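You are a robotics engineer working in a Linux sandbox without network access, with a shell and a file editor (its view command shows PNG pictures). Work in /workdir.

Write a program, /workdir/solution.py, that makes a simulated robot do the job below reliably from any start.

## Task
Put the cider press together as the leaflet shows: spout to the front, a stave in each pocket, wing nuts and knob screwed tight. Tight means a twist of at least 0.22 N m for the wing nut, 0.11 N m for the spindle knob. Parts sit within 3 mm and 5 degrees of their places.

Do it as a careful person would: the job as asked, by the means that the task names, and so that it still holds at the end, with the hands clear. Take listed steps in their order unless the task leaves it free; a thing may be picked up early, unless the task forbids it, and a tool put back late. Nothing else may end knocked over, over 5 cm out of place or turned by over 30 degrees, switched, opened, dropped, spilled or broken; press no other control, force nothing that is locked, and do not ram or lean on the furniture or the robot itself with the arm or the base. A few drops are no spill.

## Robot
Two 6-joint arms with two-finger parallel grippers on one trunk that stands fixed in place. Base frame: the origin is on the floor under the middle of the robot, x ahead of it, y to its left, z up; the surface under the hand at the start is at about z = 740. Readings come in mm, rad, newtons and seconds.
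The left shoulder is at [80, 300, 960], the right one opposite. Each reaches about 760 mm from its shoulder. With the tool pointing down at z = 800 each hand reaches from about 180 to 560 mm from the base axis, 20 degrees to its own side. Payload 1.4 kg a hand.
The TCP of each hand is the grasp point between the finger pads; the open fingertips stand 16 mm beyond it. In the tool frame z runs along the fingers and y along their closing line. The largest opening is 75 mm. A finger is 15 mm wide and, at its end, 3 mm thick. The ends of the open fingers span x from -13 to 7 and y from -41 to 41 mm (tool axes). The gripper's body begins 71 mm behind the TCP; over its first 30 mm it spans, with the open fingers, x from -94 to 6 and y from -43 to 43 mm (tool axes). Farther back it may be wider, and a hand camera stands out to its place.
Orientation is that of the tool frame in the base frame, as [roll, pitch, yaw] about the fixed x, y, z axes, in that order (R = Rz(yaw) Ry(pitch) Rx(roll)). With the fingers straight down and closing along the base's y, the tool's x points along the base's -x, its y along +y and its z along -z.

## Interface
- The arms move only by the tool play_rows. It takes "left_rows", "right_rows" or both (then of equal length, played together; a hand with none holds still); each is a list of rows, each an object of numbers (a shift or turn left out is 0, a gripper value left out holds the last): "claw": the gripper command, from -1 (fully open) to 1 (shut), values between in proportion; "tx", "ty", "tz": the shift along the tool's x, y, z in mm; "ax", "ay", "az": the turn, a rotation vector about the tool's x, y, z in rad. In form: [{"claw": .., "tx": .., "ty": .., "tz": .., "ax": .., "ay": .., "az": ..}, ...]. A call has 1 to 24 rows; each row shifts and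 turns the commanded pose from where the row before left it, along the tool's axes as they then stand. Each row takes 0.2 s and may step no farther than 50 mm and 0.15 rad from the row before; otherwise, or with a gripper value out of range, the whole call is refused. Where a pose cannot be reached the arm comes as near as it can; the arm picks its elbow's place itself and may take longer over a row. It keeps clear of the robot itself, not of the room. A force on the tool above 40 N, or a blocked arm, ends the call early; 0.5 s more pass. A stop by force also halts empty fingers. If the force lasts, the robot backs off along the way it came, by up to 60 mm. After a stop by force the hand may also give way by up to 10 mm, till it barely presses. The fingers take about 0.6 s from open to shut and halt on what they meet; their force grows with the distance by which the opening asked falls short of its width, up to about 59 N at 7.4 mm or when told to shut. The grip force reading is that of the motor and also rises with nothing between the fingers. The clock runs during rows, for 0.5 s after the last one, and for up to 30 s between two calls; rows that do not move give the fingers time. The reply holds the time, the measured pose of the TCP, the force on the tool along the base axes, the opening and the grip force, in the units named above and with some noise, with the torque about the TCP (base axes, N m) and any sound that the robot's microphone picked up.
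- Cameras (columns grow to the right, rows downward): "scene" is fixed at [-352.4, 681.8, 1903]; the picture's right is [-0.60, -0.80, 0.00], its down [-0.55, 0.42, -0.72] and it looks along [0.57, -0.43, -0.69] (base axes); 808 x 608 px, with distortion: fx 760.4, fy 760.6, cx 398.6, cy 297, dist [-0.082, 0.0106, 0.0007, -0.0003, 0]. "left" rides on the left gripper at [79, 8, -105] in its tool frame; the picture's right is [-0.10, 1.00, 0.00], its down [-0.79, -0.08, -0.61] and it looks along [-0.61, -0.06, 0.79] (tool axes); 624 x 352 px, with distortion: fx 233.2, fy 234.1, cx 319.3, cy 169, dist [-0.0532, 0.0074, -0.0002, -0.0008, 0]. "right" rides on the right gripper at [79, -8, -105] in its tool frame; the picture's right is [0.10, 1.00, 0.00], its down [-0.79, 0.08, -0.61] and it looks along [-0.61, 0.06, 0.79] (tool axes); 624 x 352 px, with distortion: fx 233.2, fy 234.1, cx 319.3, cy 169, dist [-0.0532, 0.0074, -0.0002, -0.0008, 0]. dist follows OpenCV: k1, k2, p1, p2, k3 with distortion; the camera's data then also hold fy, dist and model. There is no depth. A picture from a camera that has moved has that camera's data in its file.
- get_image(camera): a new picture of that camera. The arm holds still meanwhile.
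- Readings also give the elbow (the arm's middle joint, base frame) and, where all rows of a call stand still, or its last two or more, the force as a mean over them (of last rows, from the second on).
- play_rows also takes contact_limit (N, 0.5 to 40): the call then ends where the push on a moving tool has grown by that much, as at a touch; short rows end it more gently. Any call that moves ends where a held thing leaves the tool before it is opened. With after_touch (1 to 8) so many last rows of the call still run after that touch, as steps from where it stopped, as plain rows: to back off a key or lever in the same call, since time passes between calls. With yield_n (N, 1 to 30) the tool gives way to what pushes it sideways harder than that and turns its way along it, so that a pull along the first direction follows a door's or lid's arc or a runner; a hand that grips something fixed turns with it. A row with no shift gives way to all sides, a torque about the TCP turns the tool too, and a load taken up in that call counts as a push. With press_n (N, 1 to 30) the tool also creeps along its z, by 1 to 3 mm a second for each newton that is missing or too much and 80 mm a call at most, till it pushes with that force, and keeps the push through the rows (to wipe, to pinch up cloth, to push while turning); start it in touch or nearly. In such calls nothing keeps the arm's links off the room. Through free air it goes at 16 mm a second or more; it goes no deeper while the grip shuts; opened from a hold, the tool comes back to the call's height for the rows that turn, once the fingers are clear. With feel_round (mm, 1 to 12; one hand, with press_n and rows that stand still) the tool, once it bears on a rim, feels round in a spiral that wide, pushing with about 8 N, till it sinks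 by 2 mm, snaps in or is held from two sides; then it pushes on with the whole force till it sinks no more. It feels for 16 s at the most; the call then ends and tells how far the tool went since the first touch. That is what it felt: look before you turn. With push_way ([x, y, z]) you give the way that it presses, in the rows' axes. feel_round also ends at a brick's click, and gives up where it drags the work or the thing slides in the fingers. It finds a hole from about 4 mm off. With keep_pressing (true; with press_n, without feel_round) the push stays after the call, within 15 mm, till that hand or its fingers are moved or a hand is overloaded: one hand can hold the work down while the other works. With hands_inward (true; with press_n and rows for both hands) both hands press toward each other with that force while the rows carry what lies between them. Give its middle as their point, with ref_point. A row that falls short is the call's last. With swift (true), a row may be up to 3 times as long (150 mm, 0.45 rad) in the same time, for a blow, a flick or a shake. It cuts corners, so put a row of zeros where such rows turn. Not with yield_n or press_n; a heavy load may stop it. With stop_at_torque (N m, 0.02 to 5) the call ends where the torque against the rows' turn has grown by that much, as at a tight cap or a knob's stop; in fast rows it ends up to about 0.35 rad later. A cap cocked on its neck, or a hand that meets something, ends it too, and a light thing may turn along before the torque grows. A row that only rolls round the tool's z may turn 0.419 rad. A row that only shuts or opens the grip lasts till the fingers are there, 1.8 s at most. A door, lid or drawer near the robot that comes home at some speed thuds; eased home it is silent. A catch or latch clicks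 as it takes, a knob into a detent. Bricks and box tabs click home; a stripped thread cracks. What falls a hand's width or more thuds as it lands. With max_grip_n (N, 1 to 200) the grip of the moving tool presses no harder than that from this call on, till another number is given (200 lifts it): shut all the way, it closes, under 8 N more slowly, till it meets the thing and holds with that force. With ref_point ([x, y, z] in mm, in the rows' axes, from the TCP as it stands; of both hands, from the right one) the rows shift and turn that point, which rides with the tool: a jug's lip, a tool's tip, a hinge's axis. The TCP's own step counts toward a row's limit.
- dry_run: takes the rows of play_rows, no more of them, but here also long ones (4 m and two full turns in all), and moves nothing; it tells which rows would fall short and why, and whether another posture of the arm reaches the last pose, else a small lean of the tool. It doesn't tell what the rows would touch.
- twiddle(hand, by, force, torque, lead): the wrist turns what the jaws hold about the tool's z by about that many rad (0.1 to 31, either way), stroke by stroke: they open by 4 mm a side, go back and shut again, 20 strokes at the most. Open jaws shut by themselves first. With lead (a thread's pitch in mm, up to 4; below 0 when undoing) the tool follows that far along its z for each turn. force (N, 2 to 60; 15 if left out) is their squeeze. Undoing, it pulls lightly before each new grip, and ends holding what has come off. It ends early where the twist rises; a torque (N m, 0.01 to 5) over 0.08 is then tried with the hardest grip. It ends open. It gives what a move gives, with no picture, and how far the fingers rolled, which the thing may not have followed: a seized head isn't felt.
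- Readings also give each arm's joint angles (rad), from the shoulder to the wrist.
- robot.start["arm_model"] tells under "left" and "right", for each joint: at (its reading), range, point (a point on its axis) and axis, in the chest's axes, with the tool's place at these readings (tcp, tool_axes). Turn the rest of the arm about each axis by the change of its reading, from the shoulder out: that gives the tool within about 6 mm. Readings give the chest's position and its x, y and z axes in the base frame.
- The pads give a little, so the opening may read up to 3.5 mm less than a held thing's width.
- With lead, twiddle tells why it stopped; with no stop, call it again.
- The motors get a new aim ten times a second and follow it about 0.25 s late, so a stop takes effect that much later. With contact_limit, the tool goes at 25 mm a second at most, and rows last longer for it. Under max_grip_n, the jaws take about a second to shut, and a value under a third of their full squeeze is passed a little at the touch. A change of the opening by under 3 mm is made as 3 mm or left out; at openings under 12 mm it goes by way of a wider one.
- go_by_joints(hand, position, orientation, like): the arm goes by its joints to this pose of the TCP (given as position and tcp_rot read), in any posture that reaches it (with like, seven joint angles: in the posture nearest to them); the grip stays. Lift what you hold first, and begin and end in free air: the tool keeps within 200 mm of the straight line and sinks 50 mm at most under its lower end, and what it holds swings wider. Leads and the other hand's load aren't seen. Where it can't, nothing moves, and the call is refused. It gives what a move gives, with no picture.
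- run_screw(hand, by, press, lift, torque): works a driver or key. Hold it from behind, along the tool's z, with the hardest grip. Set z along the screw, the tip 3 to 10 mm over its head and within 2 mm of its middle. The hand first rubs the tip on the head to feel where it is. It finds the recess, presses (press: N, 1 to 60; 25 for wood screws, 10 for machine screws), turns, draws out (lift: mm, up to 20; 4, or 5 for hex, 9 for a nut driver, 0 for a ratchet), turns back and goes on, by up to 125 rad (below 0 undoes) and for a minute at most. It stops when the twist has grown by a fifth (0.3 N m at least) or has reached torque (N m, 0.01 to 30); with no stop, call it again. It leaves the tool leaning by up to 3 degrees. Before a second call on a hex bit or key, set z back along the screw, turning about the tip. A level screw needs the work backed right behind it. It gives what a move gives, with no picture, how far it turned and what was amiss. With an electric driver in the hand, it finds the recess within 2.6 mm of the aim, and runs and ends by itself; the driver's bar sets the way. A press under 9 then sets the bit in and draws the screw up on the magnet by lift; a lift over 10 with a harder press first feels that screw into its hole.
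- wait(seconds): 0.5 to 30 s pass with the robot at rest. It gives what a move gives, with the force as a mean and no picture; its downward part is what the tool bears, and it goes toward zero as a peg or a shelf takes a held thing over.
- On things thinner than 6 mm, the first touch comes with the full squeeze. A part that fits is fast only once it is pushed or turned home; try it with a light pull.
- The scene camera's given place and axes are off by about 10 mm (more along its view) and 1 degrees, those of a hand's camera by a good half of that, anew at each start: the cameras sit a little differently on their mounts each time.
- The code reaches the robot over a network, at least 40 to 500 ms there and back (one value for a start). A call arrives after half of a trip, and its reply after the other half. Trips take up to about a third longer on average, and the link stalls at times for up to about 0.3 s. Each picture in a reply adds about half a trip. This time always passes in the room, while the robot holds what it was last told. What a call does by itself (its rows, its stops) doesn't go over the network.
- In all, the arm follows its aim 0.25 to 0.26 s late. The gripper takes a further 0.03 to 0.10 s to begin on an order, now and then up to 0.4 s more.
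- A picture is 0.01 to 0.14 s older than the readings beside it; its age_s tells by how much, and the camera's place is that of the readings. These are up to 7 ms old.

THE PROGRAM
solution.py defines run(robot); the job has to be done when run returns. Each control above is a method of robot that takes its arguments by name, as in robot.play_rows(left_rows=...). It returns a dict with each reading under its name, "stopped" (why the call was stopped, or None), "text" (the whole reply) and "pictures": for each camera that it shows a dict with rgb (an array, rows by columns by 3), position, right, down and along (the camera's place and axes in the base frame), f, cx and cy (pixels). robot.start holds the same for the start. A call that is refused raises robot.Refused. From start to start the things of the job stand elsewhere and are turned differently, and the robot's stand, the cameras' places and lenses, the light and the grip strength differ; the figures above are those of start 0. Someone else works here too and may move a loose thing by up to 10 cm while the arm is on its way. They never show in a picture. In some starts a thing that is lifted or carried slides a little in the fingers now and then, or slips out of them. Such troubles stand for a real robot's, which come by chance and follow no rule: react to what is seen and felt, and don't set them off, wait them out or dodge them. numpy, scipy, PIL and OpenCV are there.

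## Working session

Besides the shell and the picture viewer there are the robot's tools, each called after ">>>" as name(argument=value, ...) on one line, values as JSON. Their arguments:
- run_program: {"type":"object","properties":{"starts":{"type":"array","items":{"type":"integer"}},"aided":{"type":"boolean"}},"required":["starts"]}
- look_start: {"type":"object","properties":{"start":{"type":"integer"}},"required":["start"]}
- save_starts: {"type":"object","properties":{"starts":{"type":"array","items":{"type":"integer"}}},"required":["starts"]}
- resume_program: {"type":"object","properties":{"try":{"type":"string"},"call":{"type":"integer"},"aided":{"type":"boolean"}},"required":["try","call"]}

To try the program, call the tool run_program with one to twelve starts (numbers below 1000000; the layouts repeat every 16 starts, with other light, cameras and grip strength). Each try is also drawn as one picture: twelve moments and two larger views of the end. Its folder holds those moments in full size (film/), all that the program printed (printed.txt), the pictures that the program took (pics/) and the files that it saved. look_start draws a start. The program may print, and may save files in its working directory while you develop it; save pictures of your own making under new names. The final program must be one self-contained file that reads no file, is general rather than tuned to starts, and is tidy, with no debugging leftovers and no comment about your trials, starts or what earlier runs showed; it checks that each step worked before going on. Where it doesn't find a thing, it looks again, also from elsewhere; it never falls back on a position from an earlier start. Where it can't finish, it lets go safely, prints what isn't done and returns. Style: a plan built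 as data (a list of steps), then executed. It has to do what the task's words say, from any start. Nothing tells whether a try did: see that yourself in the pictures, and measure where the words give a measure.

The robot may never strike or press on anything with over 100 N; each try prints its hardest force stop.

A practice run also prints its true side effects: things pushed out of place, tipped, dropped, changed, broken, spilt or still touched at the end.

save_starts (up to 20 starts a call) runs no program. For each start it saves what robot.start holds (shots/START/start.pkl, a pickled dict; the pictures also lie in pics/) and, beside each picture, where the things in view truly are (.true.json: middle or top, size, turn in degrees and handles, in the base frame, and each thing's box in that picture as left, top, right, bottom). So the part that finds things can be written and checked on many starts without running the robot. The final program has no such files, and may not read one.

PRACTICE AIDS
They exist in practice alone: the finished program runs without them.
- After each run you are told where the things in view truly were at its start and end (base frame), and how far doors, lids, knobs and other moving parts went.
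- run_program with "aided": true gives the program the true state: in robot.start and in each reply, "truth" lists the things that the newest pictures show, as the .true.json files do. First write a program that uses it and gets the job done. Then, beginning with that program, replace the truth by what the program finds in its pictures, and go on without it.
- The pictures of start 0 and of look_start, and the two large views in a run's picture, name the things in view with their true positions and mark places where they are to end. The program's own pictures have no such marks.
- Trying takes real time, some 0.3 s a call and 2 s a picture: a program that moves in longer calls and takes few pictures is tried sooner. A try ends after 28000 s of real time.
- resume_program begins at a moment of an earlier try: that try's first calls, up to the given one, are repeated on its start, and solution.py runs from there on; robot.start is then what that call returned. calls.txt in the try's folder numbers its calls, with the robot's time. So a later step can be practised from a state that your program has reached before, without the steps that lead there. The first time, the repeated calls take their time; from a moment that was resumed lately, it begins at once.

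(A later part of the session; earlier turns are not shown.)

```bash
cd /workdir; cat src/i_grips.py src/j_plan.py src/k_paths.py
```

```text
# ---------------------------------------------------------------- grips and room

# The tool's pose in a thing's frame as the fingers close and once the pads have squared the thing, its width there,
# the opening before and after, a rating, within how many degrees the pads square it (0 if they do not), whether
# it keeps still enough in them to be seated, and how much lower the fingertips go to bear on the table as they close.
Grip = collections.namedtuple("Grip", "pose settled width opening cost square firm dip", defaults=(0.0,))
PAD = np.array([-2.0, 0.0, 8.0])
ALONG, ACROSS, ALL_ROUND = (0, PI), (PI / 2, -PI / 2), degrees(0, 345, 15)
FAR, ARM_MARGIN = 40.0, 12.0


def pinches(point, headings, width, spare, cost=0.0, tilts=(-20, 75), back=0.0, poses=(np.eye(4),), square=0.0,
            firm=True, leans=(0,), ahead=0.0):
    """Grips with the pads on a point, or that far back or ahead of it, at every tilt about the closing line.

    Leaning ones meet the thing's faces at an angle and turn it as they close, which gives some more reach.
    """
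    grips = []
    for pose, heading, lean in itertools.product(poses, headings, leans):
        for tilt in degrees(*tilts, 5 if firm and not lean else 10):
            tools = (pose @ stand(*point, heading) @ turn(0, np.array([lean * DEG, 0])) @ tool_pose((0, 0, 0), 0, tilt)
                     @ shift(*-PAD - (ahead, 0, back)))
            grips.append(Grip(*tools, width, width + spare + abs(lean) / 4,
                              cost + min(abs(tilt - 0.3), 1) + (6 + abs(lean) / 4 if lean else 0), square, firm))
    return grips


def hand_points(opening):
    """Points on the fingers and the gripper's body, for one opening or many, and the room each point needs."""
    fingers, body = finger_points(0.0), GRIPPER_BODY.cloud(13)
    points = np.r_[fingers, body]
    apart = np.r_[np.sign(np.arange(len(fingers)) // 2 % 2 - 0.5), np.zeros(len(body))][:, None] * (0, 0.5, 0)
    return points + np.asarray(opening)[..., None, None] * apart, np.interp(points[:, 2], (-62, -10), (5, 0.5))


def yoke_grips():
    half, fine = turn(2, np.array(ALONG)), degrees(0, 352.5, 7.5)
    for y in (0, 35, 65, 90):
        yield from pinches((0, y, 33), ACROSS, 33.6, 14, (y / 30) ** 2, poses=half[:1 + (y > 0)], square=0.5)
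    for y in (-85, -60, -32, 32, 60, 85):
        sides = [shift(6.5 * side, y, 31) @ turn(1, side * PI / 2) @ turn(2, PI / 2) for side in (-1, 1)]
        yield from pinches((0, 0, 0), ALONG, 25.5, 14, 2 + (y / 30) ** 2, (-20, 60), poses=sides, square=0.7,
                           firm=abs(y) < 70, leans=(0, -15, 15, -30, 30))
    for z in (53, 55):
        yield from pinches((0, 0, z), degrees(0, 300, 60), 26.8, 14, 1.5 * (z - 51), (10, 75))
    yield from pinches((0, 0, 55), degrees(30, 330, 60), 30.6, 12, 5, (10, 75), firm=False)
    yield from pinches((0, 0, 91), ALONG + ACROSS, 9.6, 14, 4, (10, 110), 3)
    yield from pinches((0, 0, 78), fine, 22, 14, 6, (20, 90), firm=False)
    yield from pinches((0, 0, 98), fine, 7.4, 14, 7, (20, 90), 1, firm=False)


def wheel_grips():
    rim = turn(2, ALL_ROUND)
    for z, tilts in ((7, (0, 30)), (8, (35, 65))):
        yield from pinches((23, 0, z), ALONG, 7, 11, 0.5, tilts, 4, rim[::6], 1.5)
        yield from pinches((29, 0, z), ALONG, 7, 11, 1.5, tilts, 4, rim[::6], 1.5)
        yield from pinches((0, 0, z + 1), degrees(45, 315, 90), 33.4, 9, 0, tilts, 3)
        yield from pinches((48, 0, z), ACROSS, 11.5, 11, 5, tilts, 4, rim, firm=False)


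def table_grips(kind, pose):
    """Grips with the fingertips sliding on the table: on a washer, or on the wings of a nut that lies level."""
    floor = apply(pose, SHAPES[kind].points)[:, 2].min()
    if floor < TABLE + 4 and kind == "washer":
        height, headings, width = 1, ALL_ROUND, 25
    elif floor < TABLE + 4 and kind == "nut" and lean_of(pose) > 0.7 and abs(pose[2, 0]) < 0.17:
        height, headings, width = 17, np.add(ACROSS, math.atan2(pose[1, 0], pose[0, 0])), 45
    else:
        return []
    spot, grips = np.r_[(pose @ shift(z=height))[:2, 3], max(floor, TABLE) + 1.6], []
    for heading, tilt in itertools.product(headings, degrees(-30, 40, 5)):
        tool = inv(pose) @ tool_pose(spot, heading, tilt) @ shift(-np.clip(20 * tilt, -4, 4), 0, -FINGERTIP)
        grips.append(Grip(tool, tool, width, width + 11, 3 + 2 * abs(tilt), 0.0, True, 3.0))
    return grips


@functools.lru_cache(None)
def grips_on(kind):
    """Every way to hold a kind of thing that keeps the rest of the hand off it."""
    rim, half = turn(2, ALL_ROUND), turn(2, np.array(ALONG))
    grips = {
        "pan": lambda: pinches((78.5, 0, 15), ACROSS, 3, 11, 0, (-20, 55), 0, turn(2, degrees(0, 350, 10)), 1.5),
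        "stave": lambda: [*pinches((0, 0, 87), ACROSS, 10, 12, square=0.35),
                          *pinches((0, 0, 88), ALONG, 32, 9, 1, square=0.6),
                          *pinches((0, 0, 93), ACROSS, 10, 8, 2, back=3, square=0.35),
                          *pinches((0, 0, 94), ALONG, 32, 6, 3, back=3, square=0.6),
                          *pinches((0, 0, 98.5), ALONG, 32, 7, 5, (20, 75), 3, square=0.6),
                          *pinches((0, 7, 93), ACROSS, 10, 8, 2.5, back=3, poses=half, square=0.35)],
        "hoop": lambda: pinches((60.2, 0, 17), ACROSS, 13.7, 9, 0, (0, 55), poses=rim),
        "plate": lambda: [*pinches((0, 0, 88), ALL_ROUND, 29.6, 14, 0, (0, 70)),
                          *pinches((0, 0, 93), degrees(0, 352.5, 7.5), 29.6, 14, 3, (70, 80), 3)],
        "yoke": yoke_grips,
        "washer": lambda: [*pinches((0, 0, 1), ALL_ROUND, 25, 9, 0, (0, 60), 4),
                           *pinches((0, 0, 1), degrees(0, 355, 5), 25, 9, 4, (10, 45), 5.5, ahead=4)],
        "nut": lambda: [*pinches((0, 0, 12), ALONG, 18.8, 10),
                        *pinches((0, 0, 17), ACROSS, 45, 12, 1.5, (-110, 110), 3.5),
                        *table_grips("nut", shift(z=TABLE) @ LYING["nut"]),
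                        *pinches((0, 0, 7.5), ACROSS, 10, 12, 4, (-40, 40), 4, firm=False,
                                 poses=half @ shift(z=5) @ turn(2, PI / 2) @ turn(1, PI / 2))],
        "wheel": wheel_grips,
        "knob": lambda: pinches((0, 0, 12), ALL_ROUND, 26, 12, 0, (0, 70))}[kind]()
    kept = []
    for grip in grips:
        (shut, _), (wide, need) = hand_points(grip.width), hand_points(grip.opening)
        stem = LIMBS[5].cloud(13) - WRIST_TO_TCP
        checks = (grip.settled, shut, -3.5), (grip.pose, wide, need), (grip.pose, stem, 6), (grip.settled, stem, 6)
        if all((SHAPES[kind].distances(apply(tool, points)) > room).all() for tool, points, room in checks):
            kept.append(grip)
    return kept


def way_out(tools):
    """The direction in which open fingers leave a thing: backward and up, square to the closing line."""
    closing = tools[..., :3, 1]
    return unit(UP - closing * closing[..., 2:] - tools[..., :3, 2])


class Room:
    """What one arm has to keep clear of: the furniture, the things, the robot itself."""

    def __init__(self, belief, hand, without=(), other_arm=True, more=()):
        self.belief, self.hand = belief, hand
        (front, back), (right, left) = belief.table
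        furniture = [((front - 25, back), (right, left + 25), (TABLE - 100, TABLE)),
                     ((back, back + 200), (right, left), (TABLE, 2000)), ((0, back), (right - 200, right), (TABLE, 2000))]
        items = [(boxes("table", ranges), np.eye(4)) for ranges in furniture] + [(TRUNK, np.eye(4)), *more]
        items += [(shape_of(name), belief.pose(name)) for name in belief.things()
                  if name not in without and belief.parent[name] != hand]
        arm = arm_shapes(belief.arm(OTHER[hand])[0], belief.opening[OTHER[hand]]) if other_arm else []
        self.items = []
        for group, margin in ((items, 0), (arm, ARM_MARGIN)):
            for shape, pose in group:
                corners = apply(pose, shape.points)
                self.items.append((shape, inv(pose), corners.min(0) - FAR - margin, corners.max(0) + FAR + margin, margin))

    def distances(self, points):
        """How far each point is from everything, up to FAR."""
        flat = points.reshape(-1, 3)
        out, (x, y, z) = np.full(len(flat), FAR), np.ascontiguousarray(flat.T)
        for shape, back, low, high, margin in self.items:
            near = np.flatnonzero((z < high[2]) & (y > low[1]) & (y < high[1]) & (x > low[0]) & (x < high[0])
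                                  & (z > low[2]))
            if len(near):
                out[near] = np.minimum(out[near], shape.distances(apply(back, flat[near])) - margin)
        return out.reshape(points.shape[:-1])

    def clearance(self, tools, opening, held=None):
        """The room left round the arm, and round the points of a held thing, with the tool at each pose."""
        frames = self.belief.links_at(self.hand, self.belief.joints_to_read(self.hand, tools))
        points, need = hand_points(opening)
        parts = [(apply(tools, points), need), (apply(tools, LIMBS[5].cloud(13) - WRIST_TO_TCP), 4),
                 (apply(frames[3], LIMBS[3].cloud(22)), 10), (apply(frames[2], LIMBS[2].cloud(28)), 12)]
        if held is not None:
            parts.append((apply(tools, held), 2))
        return np.min([(self.distances(points) - need).min(-1) for points, need in parts], 0)


def arm_shapes(frames, opening):
    return [(gripper_shape(round(opening), 2.0), frames[-1])] + [(shape, frames[link]) for link, shape in LIMBS.items()]
# ---------------------------------------------------------------- planning transfers

# Where a thing is let go: on what, its pose there, the height from which it comes straight down to that pose,
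# how far it then still falls, how far it must be turnable in the grip, a rating, and whether that is its seat.
Place = collections.namedtuple("Place", "parent pose rise drop twist cost final", defaults=(0.0, 0.0, 0.0, False))
Transfer = collections.namedtuple("Transfer", "hand grip place cost")
LEAST_ROOM = 0.05
BACK_OFF = 50.0
REGRASP_COST = 9.0
# The torque (N m) that the wrist bears with ease; under much more it lags so far that the arm counts as blocked.
WRIST_LOAD = 0.8
# How things may be set down on the table on their way, besides upright; a nut on its wings, where it cannot roll.
LYING = {"nut": shift(0, 8, 13.4) @ turn(0, 123 * DEG), "yoke": shift(-31, 0, 17) @ turn(1, PI / 2),
         "stave": shift(-50, 0, 5) @ turn(1, PI / 2)}
# Where a fingertip hooks into a ring: how far from its middle, and how high.
HOOKS = {"hoop": (34, 9), "wheel": (31, 4)}


def lift_for(belief, name):
    """How far a thing has to go straight up to be clear of all the others."""
    room, heights = Room(belief, "left", [name], False), np.arange(20, 230, 8)
    points = apply(belief.pose(name), shape_of(name).cloud()) + heights[:, None, None] * UP
    return float(heights[(room.distances(points).min(1) > 6).argmax()])


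def spare_places(belief, name, shun=None, apart=100):
    """Free places, about so far apart, where a thing can be set down and taken anew; if need be away from a point.

    They are on the table; the yoke also has its cradle, the wheel the empty rack, and a nut the top of the yoke.
    """
    shape, room, here = shape_of(name), Room(belief, "left", [name], False), belief.pose(name)
    (front, back), (right, left) = belief.table
    rests = [np.eye(4)] if kind_of(name) != "stave" else []
    if kind_of(name) in LYING and (lean_of(here) > 0.7 or not rests):
        rests.append(LYING[kind_of(name)])
    xs = np.arange(front + 20 + 0.8 * min(shape.radius, 60), min(back - 60, 700), 20)
    spots = np.array([(x, y, TABLE) for x in xs for y in np.arange(max(right + 80, -560), min(left - 80, 560), 20)])
    room.items = room.items[4:]
    free = room.distances(spots[:, None] + [(r * math.cos(a), r * math.sin(a), 10) for a in degrees(0, 330, 30)
                                            for r in (0, 0.25 * shape.radius, 0.5 * shape.radius + 20)]).min(1)
    worth = free - 0.1 * np.abs(spots[:, 0] - 380) - 0.02 * np.abs(spots[:, 1]) + 15 * (spots[:, 0] == xs[0])
    worth[free < 5] = -np.inf
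    places = []
    while len(places) < 2.2e6 * len(rests) / apart ** 2 and worth.max() > -np.inf:
        spot = spots[worth.argmax()]
        worth[np.linalg.norm(spots - spot, axis=1) < apart] = -np.inf
        for rest, yaw in itertools.product(rests, degrees(0, 340, 20)):
            pose = stand(*spot, yaw) @ rest
            points = apply(pose, shape.cloud(12))
            clear = room.distances(points).min()
            away = shun is None or np.linalg.norm(points - shun, axis=1).min() > 170
            if clear > 10 and away and points[:, 0].min() > front + 8:
                places.append(Place(None, pose, 25.0, cost=(FAR - clear) / 12 + length(spot - here[:3, 3]) / 400))
    if name == "yoke" and "cradle" in belief.local:
        places = [place._replace(cost=place.cost + 4) for place in places]
        places += [Place("cradle", stand(0, 0, 9.2, yaw), 30.0) for yaw in ALONG]
    if name in NUTS and belief.parent.get("yoke") == "base" and shun is None:
        places += [Place("yoke", stand(0, y, YOKE_TOP, yaw), 25.0, cost=4) for y in (-48, 48) for yaw in ALL_ROUND[:12]]
    if name == "wheel" and "rack" in belief.local and not belief.children("rack"):
        places += [Place("rack", stand(0, y, 25.5, yaw), 25.0, cost=1.5)
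                   for y in (-25, 25) for yaw in degrees(0, 345, 15)]
    return places


def find_hook(belief, name):
    """A hand, a pose of its shut fingers just inside a ring's near rim, and the pull that brings the ring nearer."""
    pose, shape, (radius, height), best = belief.pose(name), shape_of(name), HOOKS[kind_of(name)], []
    for hand in HANDS:
        room, toward = Room(belief, hand, [name], False), shoulder(hand) - pose[:3, 3]
        for aside, far in itertools.product(degrees(-50, 50, 10), (90, 60)):
            spot = stand(*pose[:3, 3], math.atan2(toward[1], toward[0]) + aside)
            pull = far * spot[:3, 0]
            swept = apply(pose, shape.cloud()) + np.linspace(0.2, 1, 5)[:, None, None] * pull + 5 * UP
            if room.distances(swept).min() < 4:
                continue
            tools = np.array([spot @ tool_pose((radius - inset, 0, height), PI, tilt) @ turn(2, roll) @ shift(z=-FINGERTIP)
                              for inset in (0, 6) for tilt in degrees(25, 50, 5) for roll in (0, *ACROSS)])
            stations = np.array([tools, moved(tools, 25 * UP), moved(tools, pull)])
            reach = joint_room(belief.joints_to_read(hand, stations)).min(0) - LEAST_ROOM
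            past = shape.distances(apply(inv(pose) @ tools, finger_points(0.0)).reshape(-1, 3)).reshape(len(tools), -1)
            clear = np.minimum(room.clearance(stations, 0).min(0), past.min(1) - 2)
            best += [(far / 30 - abs(aside) + min(clear[k], 2) + min(10 * reach[k], 1.5) - 4 * tools[k, 2, 2], hand,
                      tools[k], pull) for k in np.flatnonzero((reach > 0) & (clear > 0))]
    return max(best, key=lambda item: item[0])[1:] if best else None


class Transfers:
    """The search for a hand and a grip that take a thing to one of its places, by way of others if need be."""

    def __init__(self, belief, name, goals, more=(), failed=(), held=None, without=(), lift=None):
        self.belief, self.name, self.goals, self.held, self.failed = belief, name, list(goals), held, failed
        self.grips = grips_on(kind_of(name)) + table_grips(kind_of(name), belief.pose(name))
        self.rooms = [Room(belief, hand, [name, *without], False, more) for hand in HANDS]
        self.places = [Place(None, belief.pose(name), lift_for(belief, name) if lift is None else lift)]

    def stations(self, places, grips):
        """The tool's poses at places with grips (arrays that broadcast): shut on the thing, and open."""
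        rise, twist = (np.array([getattr(p, field) for p in places.flat]).reshape(places.shape)
                       for field in ("rise", "twist"))
        poses = np.array([(self.belief.pose(p.parent) @ p.pose) for p in places.flat]).reshape(places.shape + (4, 4))
        tools = poses @ grips
        shut = [tools, moved(tools, rise[..., None] * UP), moved(tools, rise[..., None] * UP / 2)]
        if twist.any():
            tools = poses @ turn(2, -twist) @ grips
            shut.append(tools)
        return poses, shut, [moved(tools, far * way_out(tools)) for far in (BACK_OFF, 0, 10, 25)]

    def leeways(self):
        """How much less room than usual will do for each grip: the one that already holds the thing has some."""
        return np.r_[np.zeros(len(self.grips) - 1), 1.5 * (self.held is not None)]

    def rough_costs(self, places):
        """The cost of each hand and grip at each place, from reach alone."""
        closing, settled = np.array([g[:2] for g in self.grips]).transpose(1, 0, 2, 3)
        costs, leeway = [], self.leeways()
        for place in places:
            poses, shut, wide = self.stations(as_array([place]), settled if costs else closing)
            tools = np.array(shut[:2] + shut[3:] + wide[:1])
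            camera = apply(shut[0], np.array([(98.0, 0, -90)]))[:, 0]
            low = (camera[:, 2] < TABLE - leeway) & (camera[:, 0] > self.belief.table[0, 0])
            joints = [self.belief.joints_to_read(hand, tools) for hand in HANDS]
            room = joint_room(np.array(joints)).min(1)
            spare = np.array([self.belief.spare_reach(hand, each[0]) for hand, each in zip(HANDS, joints)])
            strain = 4 * np.maximum(1 - room / 0.3, 0) ** 2 + (4 + 8 * place.final) * np.maximum(1 - spare / 9, 0) ** 2
            centre = apply(poses[0], shape_of(self.name).middle * UP * 0.8)
            levers = np.array([wrist_lever(hand, each[0], centre) for hand, each in zip(HANDS, joints)])
            strain += 80 * np.maximum(WEIGHTS[kind_of(self.name)] * levers / 1000 - WRIST_LOAD, 0)
            fit = (room > LEAST_ROOM - leeway / 40) & ~low & np.array([g.firm or not place.final for g in self.grips])
            costs.append(np.where(fit, strain + place.cost + [g.cost / 2 + 0.05 for g in self.grips], np.inf).ravel())
        return np.array(costs)

    def clearances(self, rows, columns):
        """The room that a hand and grip (by column) have at a place (by row), coming and going."""
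        out = np.zeros(len(rows))
        for side, room in enumerate(self.rooms):
            own = np.flatnonzero(columns // len(self.grips) == side)
            if len(own):
                grips = [self.grips[k % len(self.grips)] for k in columns[own]]
                holds = np.array([grip.settled if row else grip.pose for grip, row in zip(grips, rows[own])])
                poses, shut, wide = self.stations(as_array(self.places)[rows[own]], holds)
                width, opening = np.array([(g.width, g.opening) for g in grips]).T
                points, need = hand_points(opening)
                near = apply(np.linalg.inv(poses) @ np.array(wide[2:]), points)
                past = shape_of(self.name).distances(near.reshape(-1, 3)).reshape(near.shape[:-1]) - need
                out[own] = np.min([room.clearance(np.array(shut), width).min(0), 3 * past.min((0, 2)),
                                   room.clearance(np.array(wide), opening).min(0)], 0)
        return out

    def search(self, vias=()):
        """The first transfer of the cheapest chain, or None.  Room is checked only where a chain would need it."""
        holder = self.belief.parent[self.name]
        if holder in HANDS:
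            self.grips = self.grips * bool(vias) + [self.held._replace(settled=inv(self.belief.local[self.name]))]
        self.places = self.places[:1] + self.goals + list(vias)
        costs, rows = self.rough_costs(self.places), np.arange(len(self.places))
        costs[1 + len(self.goals):] += REGRASP_COST / 2
        checked, goals = np.isinf(costs), (rows > 0) & (rows <= len(self.goals))
        if holder in HANDS:
            costs[0], checked[0] = np.inf, True
            costs[0, (HANDS.index(holder) + 1) * len(self.grips) - 1] = 0.1
        for hand, grip, place in self.failed:
            gaps = np.array([gap(grip.pose, other.pose) for other in self.grips])
            alike = np.flatnonzero((gaps < (15, 0.2)).all(1)) + HANDS.index(hand) * len(self.grips)
            for row, other in enumerate(self.places):
                if row == 0 if place is None else row and gap(place.pose, other.pose) < (9, 0.2) and other.parent == place.parent:
                    costs[row, alike] += 6
        for attempt in range(150):
            weights = costs + 0.1 * attempt * ~checked
            (come, come_grips), (go, go_grips) = chain_costs(weights, rows == 0), chain_costs(weights, goals)
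            if np.isinf(go[0]):
                return None
            chain, row = [], 0
            while not goals[row]:
                column = (weights[row] + go_grips).argmin()
                chain += [(row, column), ((weights[:, column] + go).argmin(), column)]
                row = chain[-1][0]
            if all(checked[entry] for entry in chain):
                side, k = divmod(chain[0][1], len(self.grips))
                return Transfer(HANDS[side], self.grips[k], self.places[chain[1][0]], go[0])
            through = weights + np.minimum(come[:, None] + go_grips, go[:, None] + come_grips)
            through[checked] = np.inf
            picks = {entry for entry in chain if not checked[entry]}
            for part in (rows[:1], rows[goals], rows[1 + len(self.goals):]):
                flat = through[part].ravel()
                near = np.flatnonzero(flat < go[0] + 3)
                picks |= {(part[k // costs.shape[1]], k % costs.shape[1]) for k in near[np.argsort(flat[near])[:40]]}
            entries = tuple(np.array(list(picks)).T)
            clear = np.maximum(self.clearances(*entries) + self.leeways()[entries[1] % len(self.grips)], 1e-9)
            costs[entries] += np.where(clear > 1e-9, 4 / (1 + clear) + 1.5 * np.maximum(1 - clear / 10, 0), np.inf)
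            checked[entries] = True
        return None


def chain_costs(weights, ends):
    """The cheapest chain of places (rows) and grips (columns) from each place and each grip to one of the ends."""
    places = np.where(ends, 0.0, np.inf)
    for _ in range(4):
        grips = (weights + places[:, None]).min(0)
        places = np.minimum(places, (weights + grips).min(1))
    return places, grips


def as_array(items):
    out = np.empty(len(items), object)
    for k, item in enumerate(items):
        out[k] = item
    return out
# ---------------------------------------------------------------- planning paths and views

REST = {hand: np.array([12 * SIDE[hand], -22, 100, 70, 0, 0]) * DEG for hand in HANDS}
PATH_ROOM = 18.0


def held_points(belief, hand):
    held = [apply(belief.local[name], shape_of(name).cloud(10)) for name in belief.children(hand)]
    return held[0] if held else None


def joint_line(hand, start, end, step):
    """Joint angles from one posture to another, so close that no piece of the hand moves farther than the step."""
    ends = apply(links(hand, np.linspace(start, end, 7))[-1], np.array([(0, 0, 60.0), (150, 0, -100), (-150, 0, -100)]))
    count = np.linalg.norm(np.diff(ends, axis=0), axis=2).max() * 6 / step
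    return np.linspace(start, end, max(math.ceil(count), 1) + 1)


def find_path(belief, hand, goal, opening, other_arm=True):
    """Postures (as read) through which the arm gets to a goal posture with room to spare, or None."""
    room, held, start = Room(belief, hand, (), other_arm), held_points(belief, hand), belief.joints[hand]

    def tools_at(joints):
        return belief.links_at(hand, joints)[-1] @ belief.local[hand]

    ends = tools_at(np.array([start, goal]))
    tight = room.clearance(ends, opening, held)
    if tight[1] < -1.5:
        return None

    def pinch(joints):
        """For each posture: 0 with ample room, up to 1 with the least that will do, and beyond that infinity."""
        tools = tools_at(joints)
        away = np.linalg.norm(tools[:, None, :3, 3] - ends[:, :3, 3], axis=2)
        ample = np.minimum((np.minimum(tight, 6) - 2 + 0.2 * away).min(1), PATH_ROOM)
        least = np.minimum((np.minimum(tight, 4) - 2.1 + 0.02 * away).min(1), 6)
        part = np.maximum(ample - room.clearance(tools, opening, held), 0) / (ample - least)
        return np.where(part > 1, np.inf, part)

    nodes = [REST[hand]]
    for joints, tool in zip((start, goal), ends):
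        near = [moved(tool, far * way) for far in (45, 100, 170) for way in (UP, way_out(tool), -tool[:3, 2])]
        near += [moved(tool, (45 * math.cos(a), 45 * math.sin(a), 15)) for a in degrees(0, 300, 60)]
        near = belief.joints_to_read(hand, np.array(near)) + joints - belief.joints_to_read(hand, tool)
        tucked = [np.r_[q[0], REST[hand][1:4] * part + q[1:4] * (1 - part), q[4:]]
                  for q in (joints, near[3]) for part in (0.35, 0.7, 1)]
        nodes += [*near, *tucked]
    random = np.random.default_rng(0)
    for extra in (0, 60):
        pool = np.array(nodes)
        pool = np.r_[pool, pool[random.integers(len(pool), size=extra)] + random.normal(0, 0.25, (extra, 6))]
        pool = pool[joint_room(pool) > 0.02]
        pool = np.r_[[start, goal], pool[pinch(pool) <= 1]]
        lengths = np.linalg.norm((pool[:, None] - pool) * (1, 1, 0.8, 0.5, 0.4, 0.25), axis=2) + 0.05
        checked = set()
        for attempt in range(400):
            far, before = dijkstra(lengths, False, 0, True)
            if np.isinf(far[1]):
                break
            chain = [1]
            while chain[-1]:
                chain.append(before[chain[-1]])
            for a, b in zip(chain, chain[1:]):
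                if (a, b) not in checked:
                    checked |= {(a, b), (b, a)}
                    worst = pinch(joint_line(hand, pool[a], pool[b], 12))
                    lengths[a, b] = lengths[b, a] = lengths[a, b] * (1 + 10 * worst.mean()) + 3 * worst.max() ** 2
                    if worst.max() > (attempt > 300):
                        break
            else:
                return pool[chain[::-1]]
    return None


def view_worth(camera, points, blockers, unlike, steep):
    """How well a camera sees the points: from near, from the side or steeply, and not as another camera does."""
    seen = apply(inv(camera), points)
    shown = (np.abs(seen[:, :2]) < seen[:, 2:] * (1.1, 0.65)).all(1)
    for shape, pose in blockers:
        back = inv(pose)
        shown[shown] = ~shape.hides(apply(back, camera[:3, 3]), apply(back, points[shown]))
    sight = points.mean(0) - camera[:3, 3]
    askew = 1.0 if unlike is None else 0.35 + length(np.cross(unit(sight * (1, 1, 0)), unit(unlike * (1, 1, 0))))
    slope = min(-unit(sight)[2], 0.85) ** 3 if steep else 0.6 + length(unit(sight)[:2])
    return shown.mean() * 200 / length(sight) * askew * slope


def find_views(belief, hand, points, unlike=None, keep_off=(), steep=False):
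    """Postures from which a hand's camera sees some points, the best first; None stands for staying put."""
    middle, mount = points.mean(0), belief.local[hand + " camera"]
    room = Room(belief, hand, (), True, keep_off)
    tools = []
    for heading, tilt, far, aside in itertools.product(degrees(-120, 120, 20), degrees(-30, 75, 15), (190, 250, 330),
                                                       (-0.5, 0, 0.5)):
        tool = tool_pose((0, 0, 0), heading, tilt)
        tools.append(moved(tool, middle - apply(tool @ mount, far * unit(np.array([aside, -0.33, 1])))))
    tools = np.array(tools)
    tools = tools[joint_room(belief.joints_to_read(hand, tools)) > 0.1]
    hopes = np.array([view_worth(tool @ mount, middle[None], (), unlike, steep) for tool in tools])
    tools = tools[np.argsort(-hopes * np.random.default_rng(0).uniform(0.6, 1, len(hopes)))[:260]]
    tools = np.r_[[belief.pose(hand)], tools]
    clear = room.clearance(tools, FULL_OPENING) > PATH_ROOM + 4
    blockers = [(shape_of(name), belief.pose(name)) for name in belief.things()
                if length(belief.pose(name)[:3, 3] - middle) < shape_of(name).radius + 200]
    blockers += arm_shapes(belief.arm(OTHER[hand])[0], belief.opening[OTHER[hand]])
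    rated = []
    for k in np.flatnonzero(clear)[:45]:
        own = gripper_shape(round(FULL_OPENING), 2.0), tools[k]
        worth = view_worth(tools[k] @ mount, points, [*blockers, own], unlike, steep)
        rated.append((worth * (1 if k else 1.25), belief.joints_to_read(hand, tools[k]) if k else None))
    return [joints for worth, joints in sorted(rated, key=lambda item: -item[0]) if worth > 0]
```

```bash
cd /workdir; cat src/l_arms.py src/n_look.py
```

```text
# ---------------------------------------------------------------- moving the arms

# How far each joint trails its aim for friction, and how far it gives for each N m.
DEADBAND = np.array([0.05, 0.24, 0.16, 0.08, 0.08, 0.08]) * DEG
SOFTNESS = np.array([0.72, 0.72, 0.72, 5.7, 5.7, 5.7]) * DEG
COMMANDED = np.r_[JOINT_LOW[:2], STRAIGHT, JOINT_LOW[3:]] + 0.005, JOINT_HIGH - 0.005
ROW_MM, ROW_RAD, MOST_ROWS = 32.0, 0.11, 24
NO_PUSH, LEVEL = np.zeros(3), np.array([1, 1, 0.0])
# A joint that ends farther than this from its goal in free air shows that the robot's aim is not the one kept here.
TRACKING = 0.9 * DEG


class Mishap(Exception):
    """Something went otherwise than planned; a new look and a new try may mend it."""


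class Arms:
    """The robot's controls, with the belief kept up to date."""

    def __init__(self, robot):
        self.robot, self.reply, self.belief = robot, robot.start, Belief()
        self.belief.begin(self.reply, self.reply["pictures"]["scene"])
        self.aim = {hand: tool_read(self.reply, hand) for hand in HANDS}
        self.sag, self.adrift = {hand: np.zeros(6) for hand in HANDS}, set()

    def view(self, camera):
        return View(self.belief, camera, self.robot.get_image(camera=camera)["pictures"][camera])

    def play(self, hand, aims, opening=None, claw_row=0, **options):
        """Command the tool through some poses; the answer says whether it got through them."""
        aims = [pose for a, b in zip([self.aim[hand], *aims], aims) for pose in line(a, b, 48, 0.145)]
        rows = [dict(zip(("tx", "ty", "tz", "ax", "ay", "az"), six_of(inv(a) @ b).tolist()))
                for a, b in zip([self.aim[hand], *aims], aims)]
        if opening is not None:
            rows[claw_row]["claw"] = float(np.clip(1 - 2 * opening / FULL_OPENING, -1, 1))
        for k in range(0, len(rows), MOST_ROWS):
            self.reply = self.robot.play_rows(**{hand + "_rows": rows[k:k + MOST_ROWS]}, **options)
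            self.belief.read(self.reply)
            if self.reply["stopped"] or "out of reach" in self.reply["text"]:
                self.guess_aim(hand)
                self.adrift.add(hand)
                return False
        self.aim[hand] = aims[-1]
        return True

    def guess_aim(self, hand):
        """Take the robot's aim to be the one at which the arm, with its load, would rest where it is."""
        joints, (weight, centre) = self.belief.joints[hand], self.belief.load(hand)
        self.aim[hand] = links(hand, joints + SOFTNESS * joint_torques(links(hand, joints), centre, weight * UP))[-1]

    def drive(self, hand, joints, opening=None, push=None, **options):
        """Take the joints through some readings, leading each by its friction and its load.

        A push (N, in the base's axes) is what the tool would exert if it were held at those readings.  Without one
        the way is taken to be free, and what the arm falls short tells the load's weight.
        """
        belief, frames = self.belief, links(hand, joints)
        weight, centre = belief.load(hand)
        went = np.diff(np.r_[[belief.joints[hand]], joints], axis=0)
        lead = DEADBAND * np.clip(went / (0.15 * DEG), -1, 1) + self.sag[hand]
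        lead += SOFTNESS * joint_torques(frames, centre, weight * UP + (0 if push is None else push))
        aims = list(links(hand, np.clip(joints + lead, *COMMANDED))[-1])
        settling = min(round(np.abs(went[-1]).max() / 0.025), 3)
        done = self.play(hand, aims + aims[-1:] * settling, opening, **options)
        self.short = joints[-1] - belief.joints[hand]
        if done and push is None:
            lost = hand in self.adrift and np.abs(self.short).max() > TRACKING
            self.adrift.discard(hand)
            if lost:
                self.sag[hand] = np.zeros(6)
                self.guess_aim(hand)
                return self.drive(hand, np.linspace(belief.joints[hand], joints[-1], 4)[1:])
            self.learn_load(hand, SOFTNESS * joint_torques(frames, centre, UP)[-1])
        return done

    def learn_load(self, hand, per_newton):
        """Put down what the last move fell short to the weight of the load, and the rest to the arm's own sag."""
        short, weights = self.short, self.belief.weights
        for kind in map(kind_of, self.belief.children(hand)):
            more = per_newton @ short / (per_newton @ per_newton + (1.2 * DEG / weights[kind]) ** 2)
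            more = np.clip(weights[kind] + more, 0.55 * WEIGHTS[kind], 1.5 * WEIGHTS[kind]) - weights[kind]
            weights[kind] += more
            short = short - more * per_newton
        self.sag[hand] = np.clip(self.sag[hand] + short - 0.7 * np.clip(short, -0.2 * DEG, 0.2 * DEG), -DEG, DEG)

    def follow(self, hand, postures, opening=None):
        """Go by the joints through some postures, halting briefly at each."""
        joints = []
        for start, end in zip([self.belief.joints[hand], *postures], postures):
            tools = links(hand, np.linspace(start, end, 9))[-1]
            rows = 8 * np.max([gap(a, b) for a, b in zip(tools, tools[1:])], 0) / (ROW_MM, ROW_RAD)
            part = np.linspace(0, 1, math.ceil(rows.max() * 1.15) + 2)[1:, None]
            joints += list(start + (end - start) * (part - 0.15 * np.sin(2 * PI * part) / (2 * PI)))
        done = self.drive(hand, np.array(joints), opening)
        if done and not self.belief.children(hand) and np.abs(self.short).max() > TRACKING:
            self.adrift.add(hand)
            return self.drive(hand, np.array(joints[-1:] * 3))
        return done

    def trace(self, hand, poses, push=NO_PUSH, **options):
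        """Go through some true poses while in touch with something."""
        tools = np.array([self.belief.reading_for(hand, pose) for pose in poses])
        return self.drive(hand, joints_for(hand, tools), push=push, **options)

    def twist(self, hand, axis):
        """The torque (N m) with which the last move left the tool pressing clockwise about a frame's z."""
        twists = adjoint(inv(axis)) @ joint_twists(self.belief.arm(hand)[0])
        return -np.linalg.solve(twists.T, self.short / SOFTNESS)[5]

    def steer(self, hand, pose, pace=ROW_MM, opening=None, **options):
        """Go straight to where the tool truly is at a pose."""
        tools = line(tool_read(self.reply, hand), self.belief.reading_for(hand, pose), pace, ROW_RAD)
        return self.drive(hand, joints_for(hand, tools), opening, **options)

    def home_in(self, hand, pose, near=1.1, ways=1.0):
        """Bring the pads, or the thing they hold, close to where they are with the tool at a pose nearby.

        Each move ends a little at random, so it is repeated, with some of what stays amiss added to the next.
        """
        point, lead = next((self.belief.local[name][:3, 3] for name in self.belief.children(hand)), PAD), np.zeros(3)
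        for attempt in range(9):
            amiss = (apply(pose, point) - apply(self.belief.pose(hand), point)) * ways
            if length(amiss) < near + 0.2 * max(attempt - 2, 0):
                return
            lead = np.clip(lead + 0.5 * amiss * (attempt > 0), -4, 4)
            self.steer(hand, moved(pose, lead), push=NO_PUSH)

    def slide(self, hand, pose, point, weight):
        """Drag a thing over its support till its point, in the tool's frame, is where it is with the tool at a pose.

        The push against its friction grows while the moves fall short, and shrinks when they go too far.
        """
        force, amiss = 0.0, None
        for _ in range(12):
            before, amiss = amiss, (apply(pose, point) - apply(self.belief.pose(hand), point)) * LEVEL
            if before is not None:
                if length(amiss) < 0.7:
                    return
                left = np.clip(amiss @ before / (before @ before + 0.1), -1, 1)
                force = np.clip(force + 0.15 * weight * left, 0, 1.5 * weight)
            self.steer(hand, pose, push=force * unit(amiss))
# ---------------------------------------------------------------- getting about and looking

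SOUGHT = ("leaflet", "pan", "wheel", "base", "rack", "plate", "hoop", "yoke", "cradle", "rest", *NUTS, "knob")
# Postures that leave the scene camera a free view, and poses (of the left hand) that overlook the table.
PARKED = {hand: np.array([85 * SIDE[hand], -15, 125, 65, 0, 0]) * DEG for hand in HANDS}
LOOKOUTS = (((330, 370, 1020), 15, 15), ((340, 250, 1080), -15, 22), ((340, 150, 1010), -35, 12))
# How far a thing may be off and still count as seen where it was believed to be.
ASTRAY = spread(5, 6)


def lookout(hand, point, heading, tilt):
    return joints_for(hand, tool_pose(np.multiply(point, (1, SIDE[hand], 1)), heading * SIDE[hand] * DEG, tilt * DEG))


class Scout(Arms):
    """Arms that find their way and look at things."""

    def travel(self, hand, joints, opening=None):
        """Go to a posture by a free path; the other arm makes way if it must."""
        wide = self.belief.opening[hand] if opening is None else opening
        path = find_path(self.belief, hand, joints, wide)
        if path is None and find_path(self.belief, hand, joints, wide, False) is not None:
            self.go(OTHER[hand], REST[OTHER[hand]])
            path = find_path(self.belief, hand, joints, wide)
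        if path is None:
            raise Mishap(f"the {hand} arm finds no free path")
        if not self.follow(hand, path[1:], opening):
            raise Mishap(f"the {hand} arm was stopped on its way: {self.reply['stopped']}")

    def go(self, hand, joints):
        """Go to a posture if there is a free path; the answer says whether the arm is there."""
        if length(self.belief.joints[hand] - joints) < 0.1:
            return True
        path = find_path(self.belief, hand, joints, self.belief.opening[hand])
        return path is not None and self.follow(hand, path[1:])

    def make_way(self, hand, tools, opening):
        """Send the other arm to rest if it stands near any of the poses that this hand is to take."""
        room = Room(self.belief, hand)
        room.items = room.items[-1 - len(LIMBS):]
        if room.clearance(np.array(tools), opening, held_points(self.belief, hand)).min() < PATH_ROOM:
            self.go(OTHER[hand], REST[OTHER[hand]])

    def look(self, camera, *wanted, skip=(), most=3):
        """Take a picture and learn from it; a loose thing that is plainly gone from its spot is sought around it."""
        view = self.view(camera)
        view.correct(wanted, skip, most)
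        if any(fit.good for fit in view.fits.values()):
            for name, fit in list(view.fits.items()):
                if fit.seen > 60 and fit.support < 0.25 and name in SOUGHT[1:] and self.belief.parent[name] is None:
                    self.seek(name, [view], self.belief.middle(name)[:2, None] + (-150, 150))
        return view

    def survey(self):
        """Learn the cameras' mounts, the table and where every thing is."""
        unfitted = {hand for hand in HANDS if not View(self.belief, hand, self.reply["pictures"][hand]).fit_mount(hand)}
        for hand in HANDS:
            self.follow(hand, [np.r_[self.belief.joints[hand][0], REST[hand][1:]], PARKED[hand]])
        scene = self.view("scene")
        scene.learn_tint()
        scene.find_table()
        views = [self.seek_missing(scene)]
        for pose in LOOKOUTS:
            for hand in HANDS:
                self.follow(hand, [lookout(hand, *pose)])
                view = self.view(hand)
                if hand in unfitted and view.fit_mount(hand):
                    unfitted.remove(hand)
                if pose is LOOKOUTS[0]:
                    view.learn_tint()
                view.correct(most=8)
                views.append(self.seek_missing(view))
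        scene = self.view("scene")
        scene.correct(most=8)
        for name in SOUGHT[1:]:
            self.seek(name, [*views, scene])

    def seek(self, name, views, area=None):
        """Seek a thing in some views; where it was believed to be it stays, unless they show it elsewhere."""
        search, known = Search(self.belief, name), name in self.belief.local
        for view in views:
            search.add(view)
        if known:
            search.propose(None, self.belief.pose(name), spread(2, 2))
        if not known or search.guesses[0].merit < BEYOND_DOUBT:
            for view in views:
                search.scan(view, area)
        if (best := search.best()) and not (known and search.alike(best.pose, self.belief.pose(name))):
            search.settle()

    def seek_missing(self, view):
        for name in SOUGHT:
            if name not in self.belief.local:
                self.seek(name, [view])
        return view

    def free_hands(self, point):
        """The hands that hold nothing, the one nearer to a point first."""
        return sorted((hand for hand in HANDS if not self.belief.children(hand)),
                      key=lambda hand: length(shoulder(hand) - point))

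    def take_post(self, hand, points, unlike=None, keep_off=(), stay=True, steep=False):
        """Bring a hand's camera to where it sees some points, from aside of a line of sight if one is given."""
        for joints in find_views(self.belief, hand, points, unlike, keep_off, steep)[:5]:
            if joints is None:
                if stay:
                    return True
            elif (path := find_path(self.belief, hand, joints, FULL_OPENING)) is not None:
                if self.follow(hand, path[1:], FULL_OPENING):
                    return True
                self.go(hand, REST[hand])
                break
        return False

    def inspect(self, name, slack=ASTRAY, steep=False):
        """Look at a thing afresh; the answer says whether it is seen about where it is believed to be."""
        belief = self.belief
        points, middle = apply(belief.pose(name), shape_of(name).cloud()), belief.middle(name)
        points = points[::len(points) // 40 + 1]
        for hand in self.free_hands(middle):
            if self.take_post(hand, points, middle - belief.pose(hand + " camera")[:3, 3], (), False, steep):
                if self.look(hand, skip=[name]).match(name, slack=slack):
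                    return True
        return False

    def search_views(self, near):
        """Ever more views of the table, beginning with those of a spot above it and of the table below that."""
        ring = np.array([(math.cos(a), math.sin(a), 0) for a in degrees(0, 330, 30)])
        unknown = [(boxes("table", ((-90, 90), (-90, 90), (0, 100))), shift(*near[:2], TABLE))]
        for points in (near + 30 * ring + 10 * UP, np.r_[near[:2], TABLE + 30] + 100 * ring):
            for hand in self.free_hands(near):
                if self.take_post(hand, points, keep_off=unknown):
                    yield self.look(hand)
        for hand in HANDS:
            self.go(hand, PARKED[hand])
        yield self.look("scene", most=8)
        for pose, hand in itertools.product(LOOKOUTS, self.free_hands(near)):
            if self.go(hand, lookout(hand, *pose)):
                yield self.look(hand, most=6)

    def perches(self, name):
        """Where a thing may sit other than on the table: in its holder, or in its place in the press."""
        found = [(holder, pose) for holder, held in CONTENTS.items() if name in held for pose in held.values()]
        step = next((step for step in PLAN if step.name == kind_of(name)), None)
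        if step and (step.on == "base" or self.belief.parent.get(step.on) == "base"):
            found += [(step.on, seat @ stand(0, 0, z, yaw)) for seat in step.seats
                      for z in ((0, step.entry - 2) if step.torque else (0,))
                      for yaw in (step.yaws[:12] if step.name == "nut" else step.yaws[:1])]
        return [(parent, pose) for parent, pose in found if parent in self.belief.local]

    def find(self, name):
        """Search for a thing that is not where it was believed to be, or that was never seen."""
        belief = self.belief
        if (holder := belief.parent.get(name)) in CONTENTS and not self.inspect(holder):
            self.find(holder)
        near = belief.middle(name) if name in belief.local else np.r_[belief.table.mean(1), TABLE]
        near[2] = max(near[2], TABLE)
        search = Search(belief, name)
        for parent, local in self.perches(name):
            search.propose(parent, local, PERCHED)
        for view in self.search_views(near):
            search.add(view)
            search.scan(view)
            if name in PARTS:
                search.scan(view, near[:2, None] + (-150, 150), FLOORS[1:])
            if len(search.views) > 1 and search.settle() and self.inspect(name):
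                return
        raise Mishap(f"the {name} is nowhere to be seen")
```

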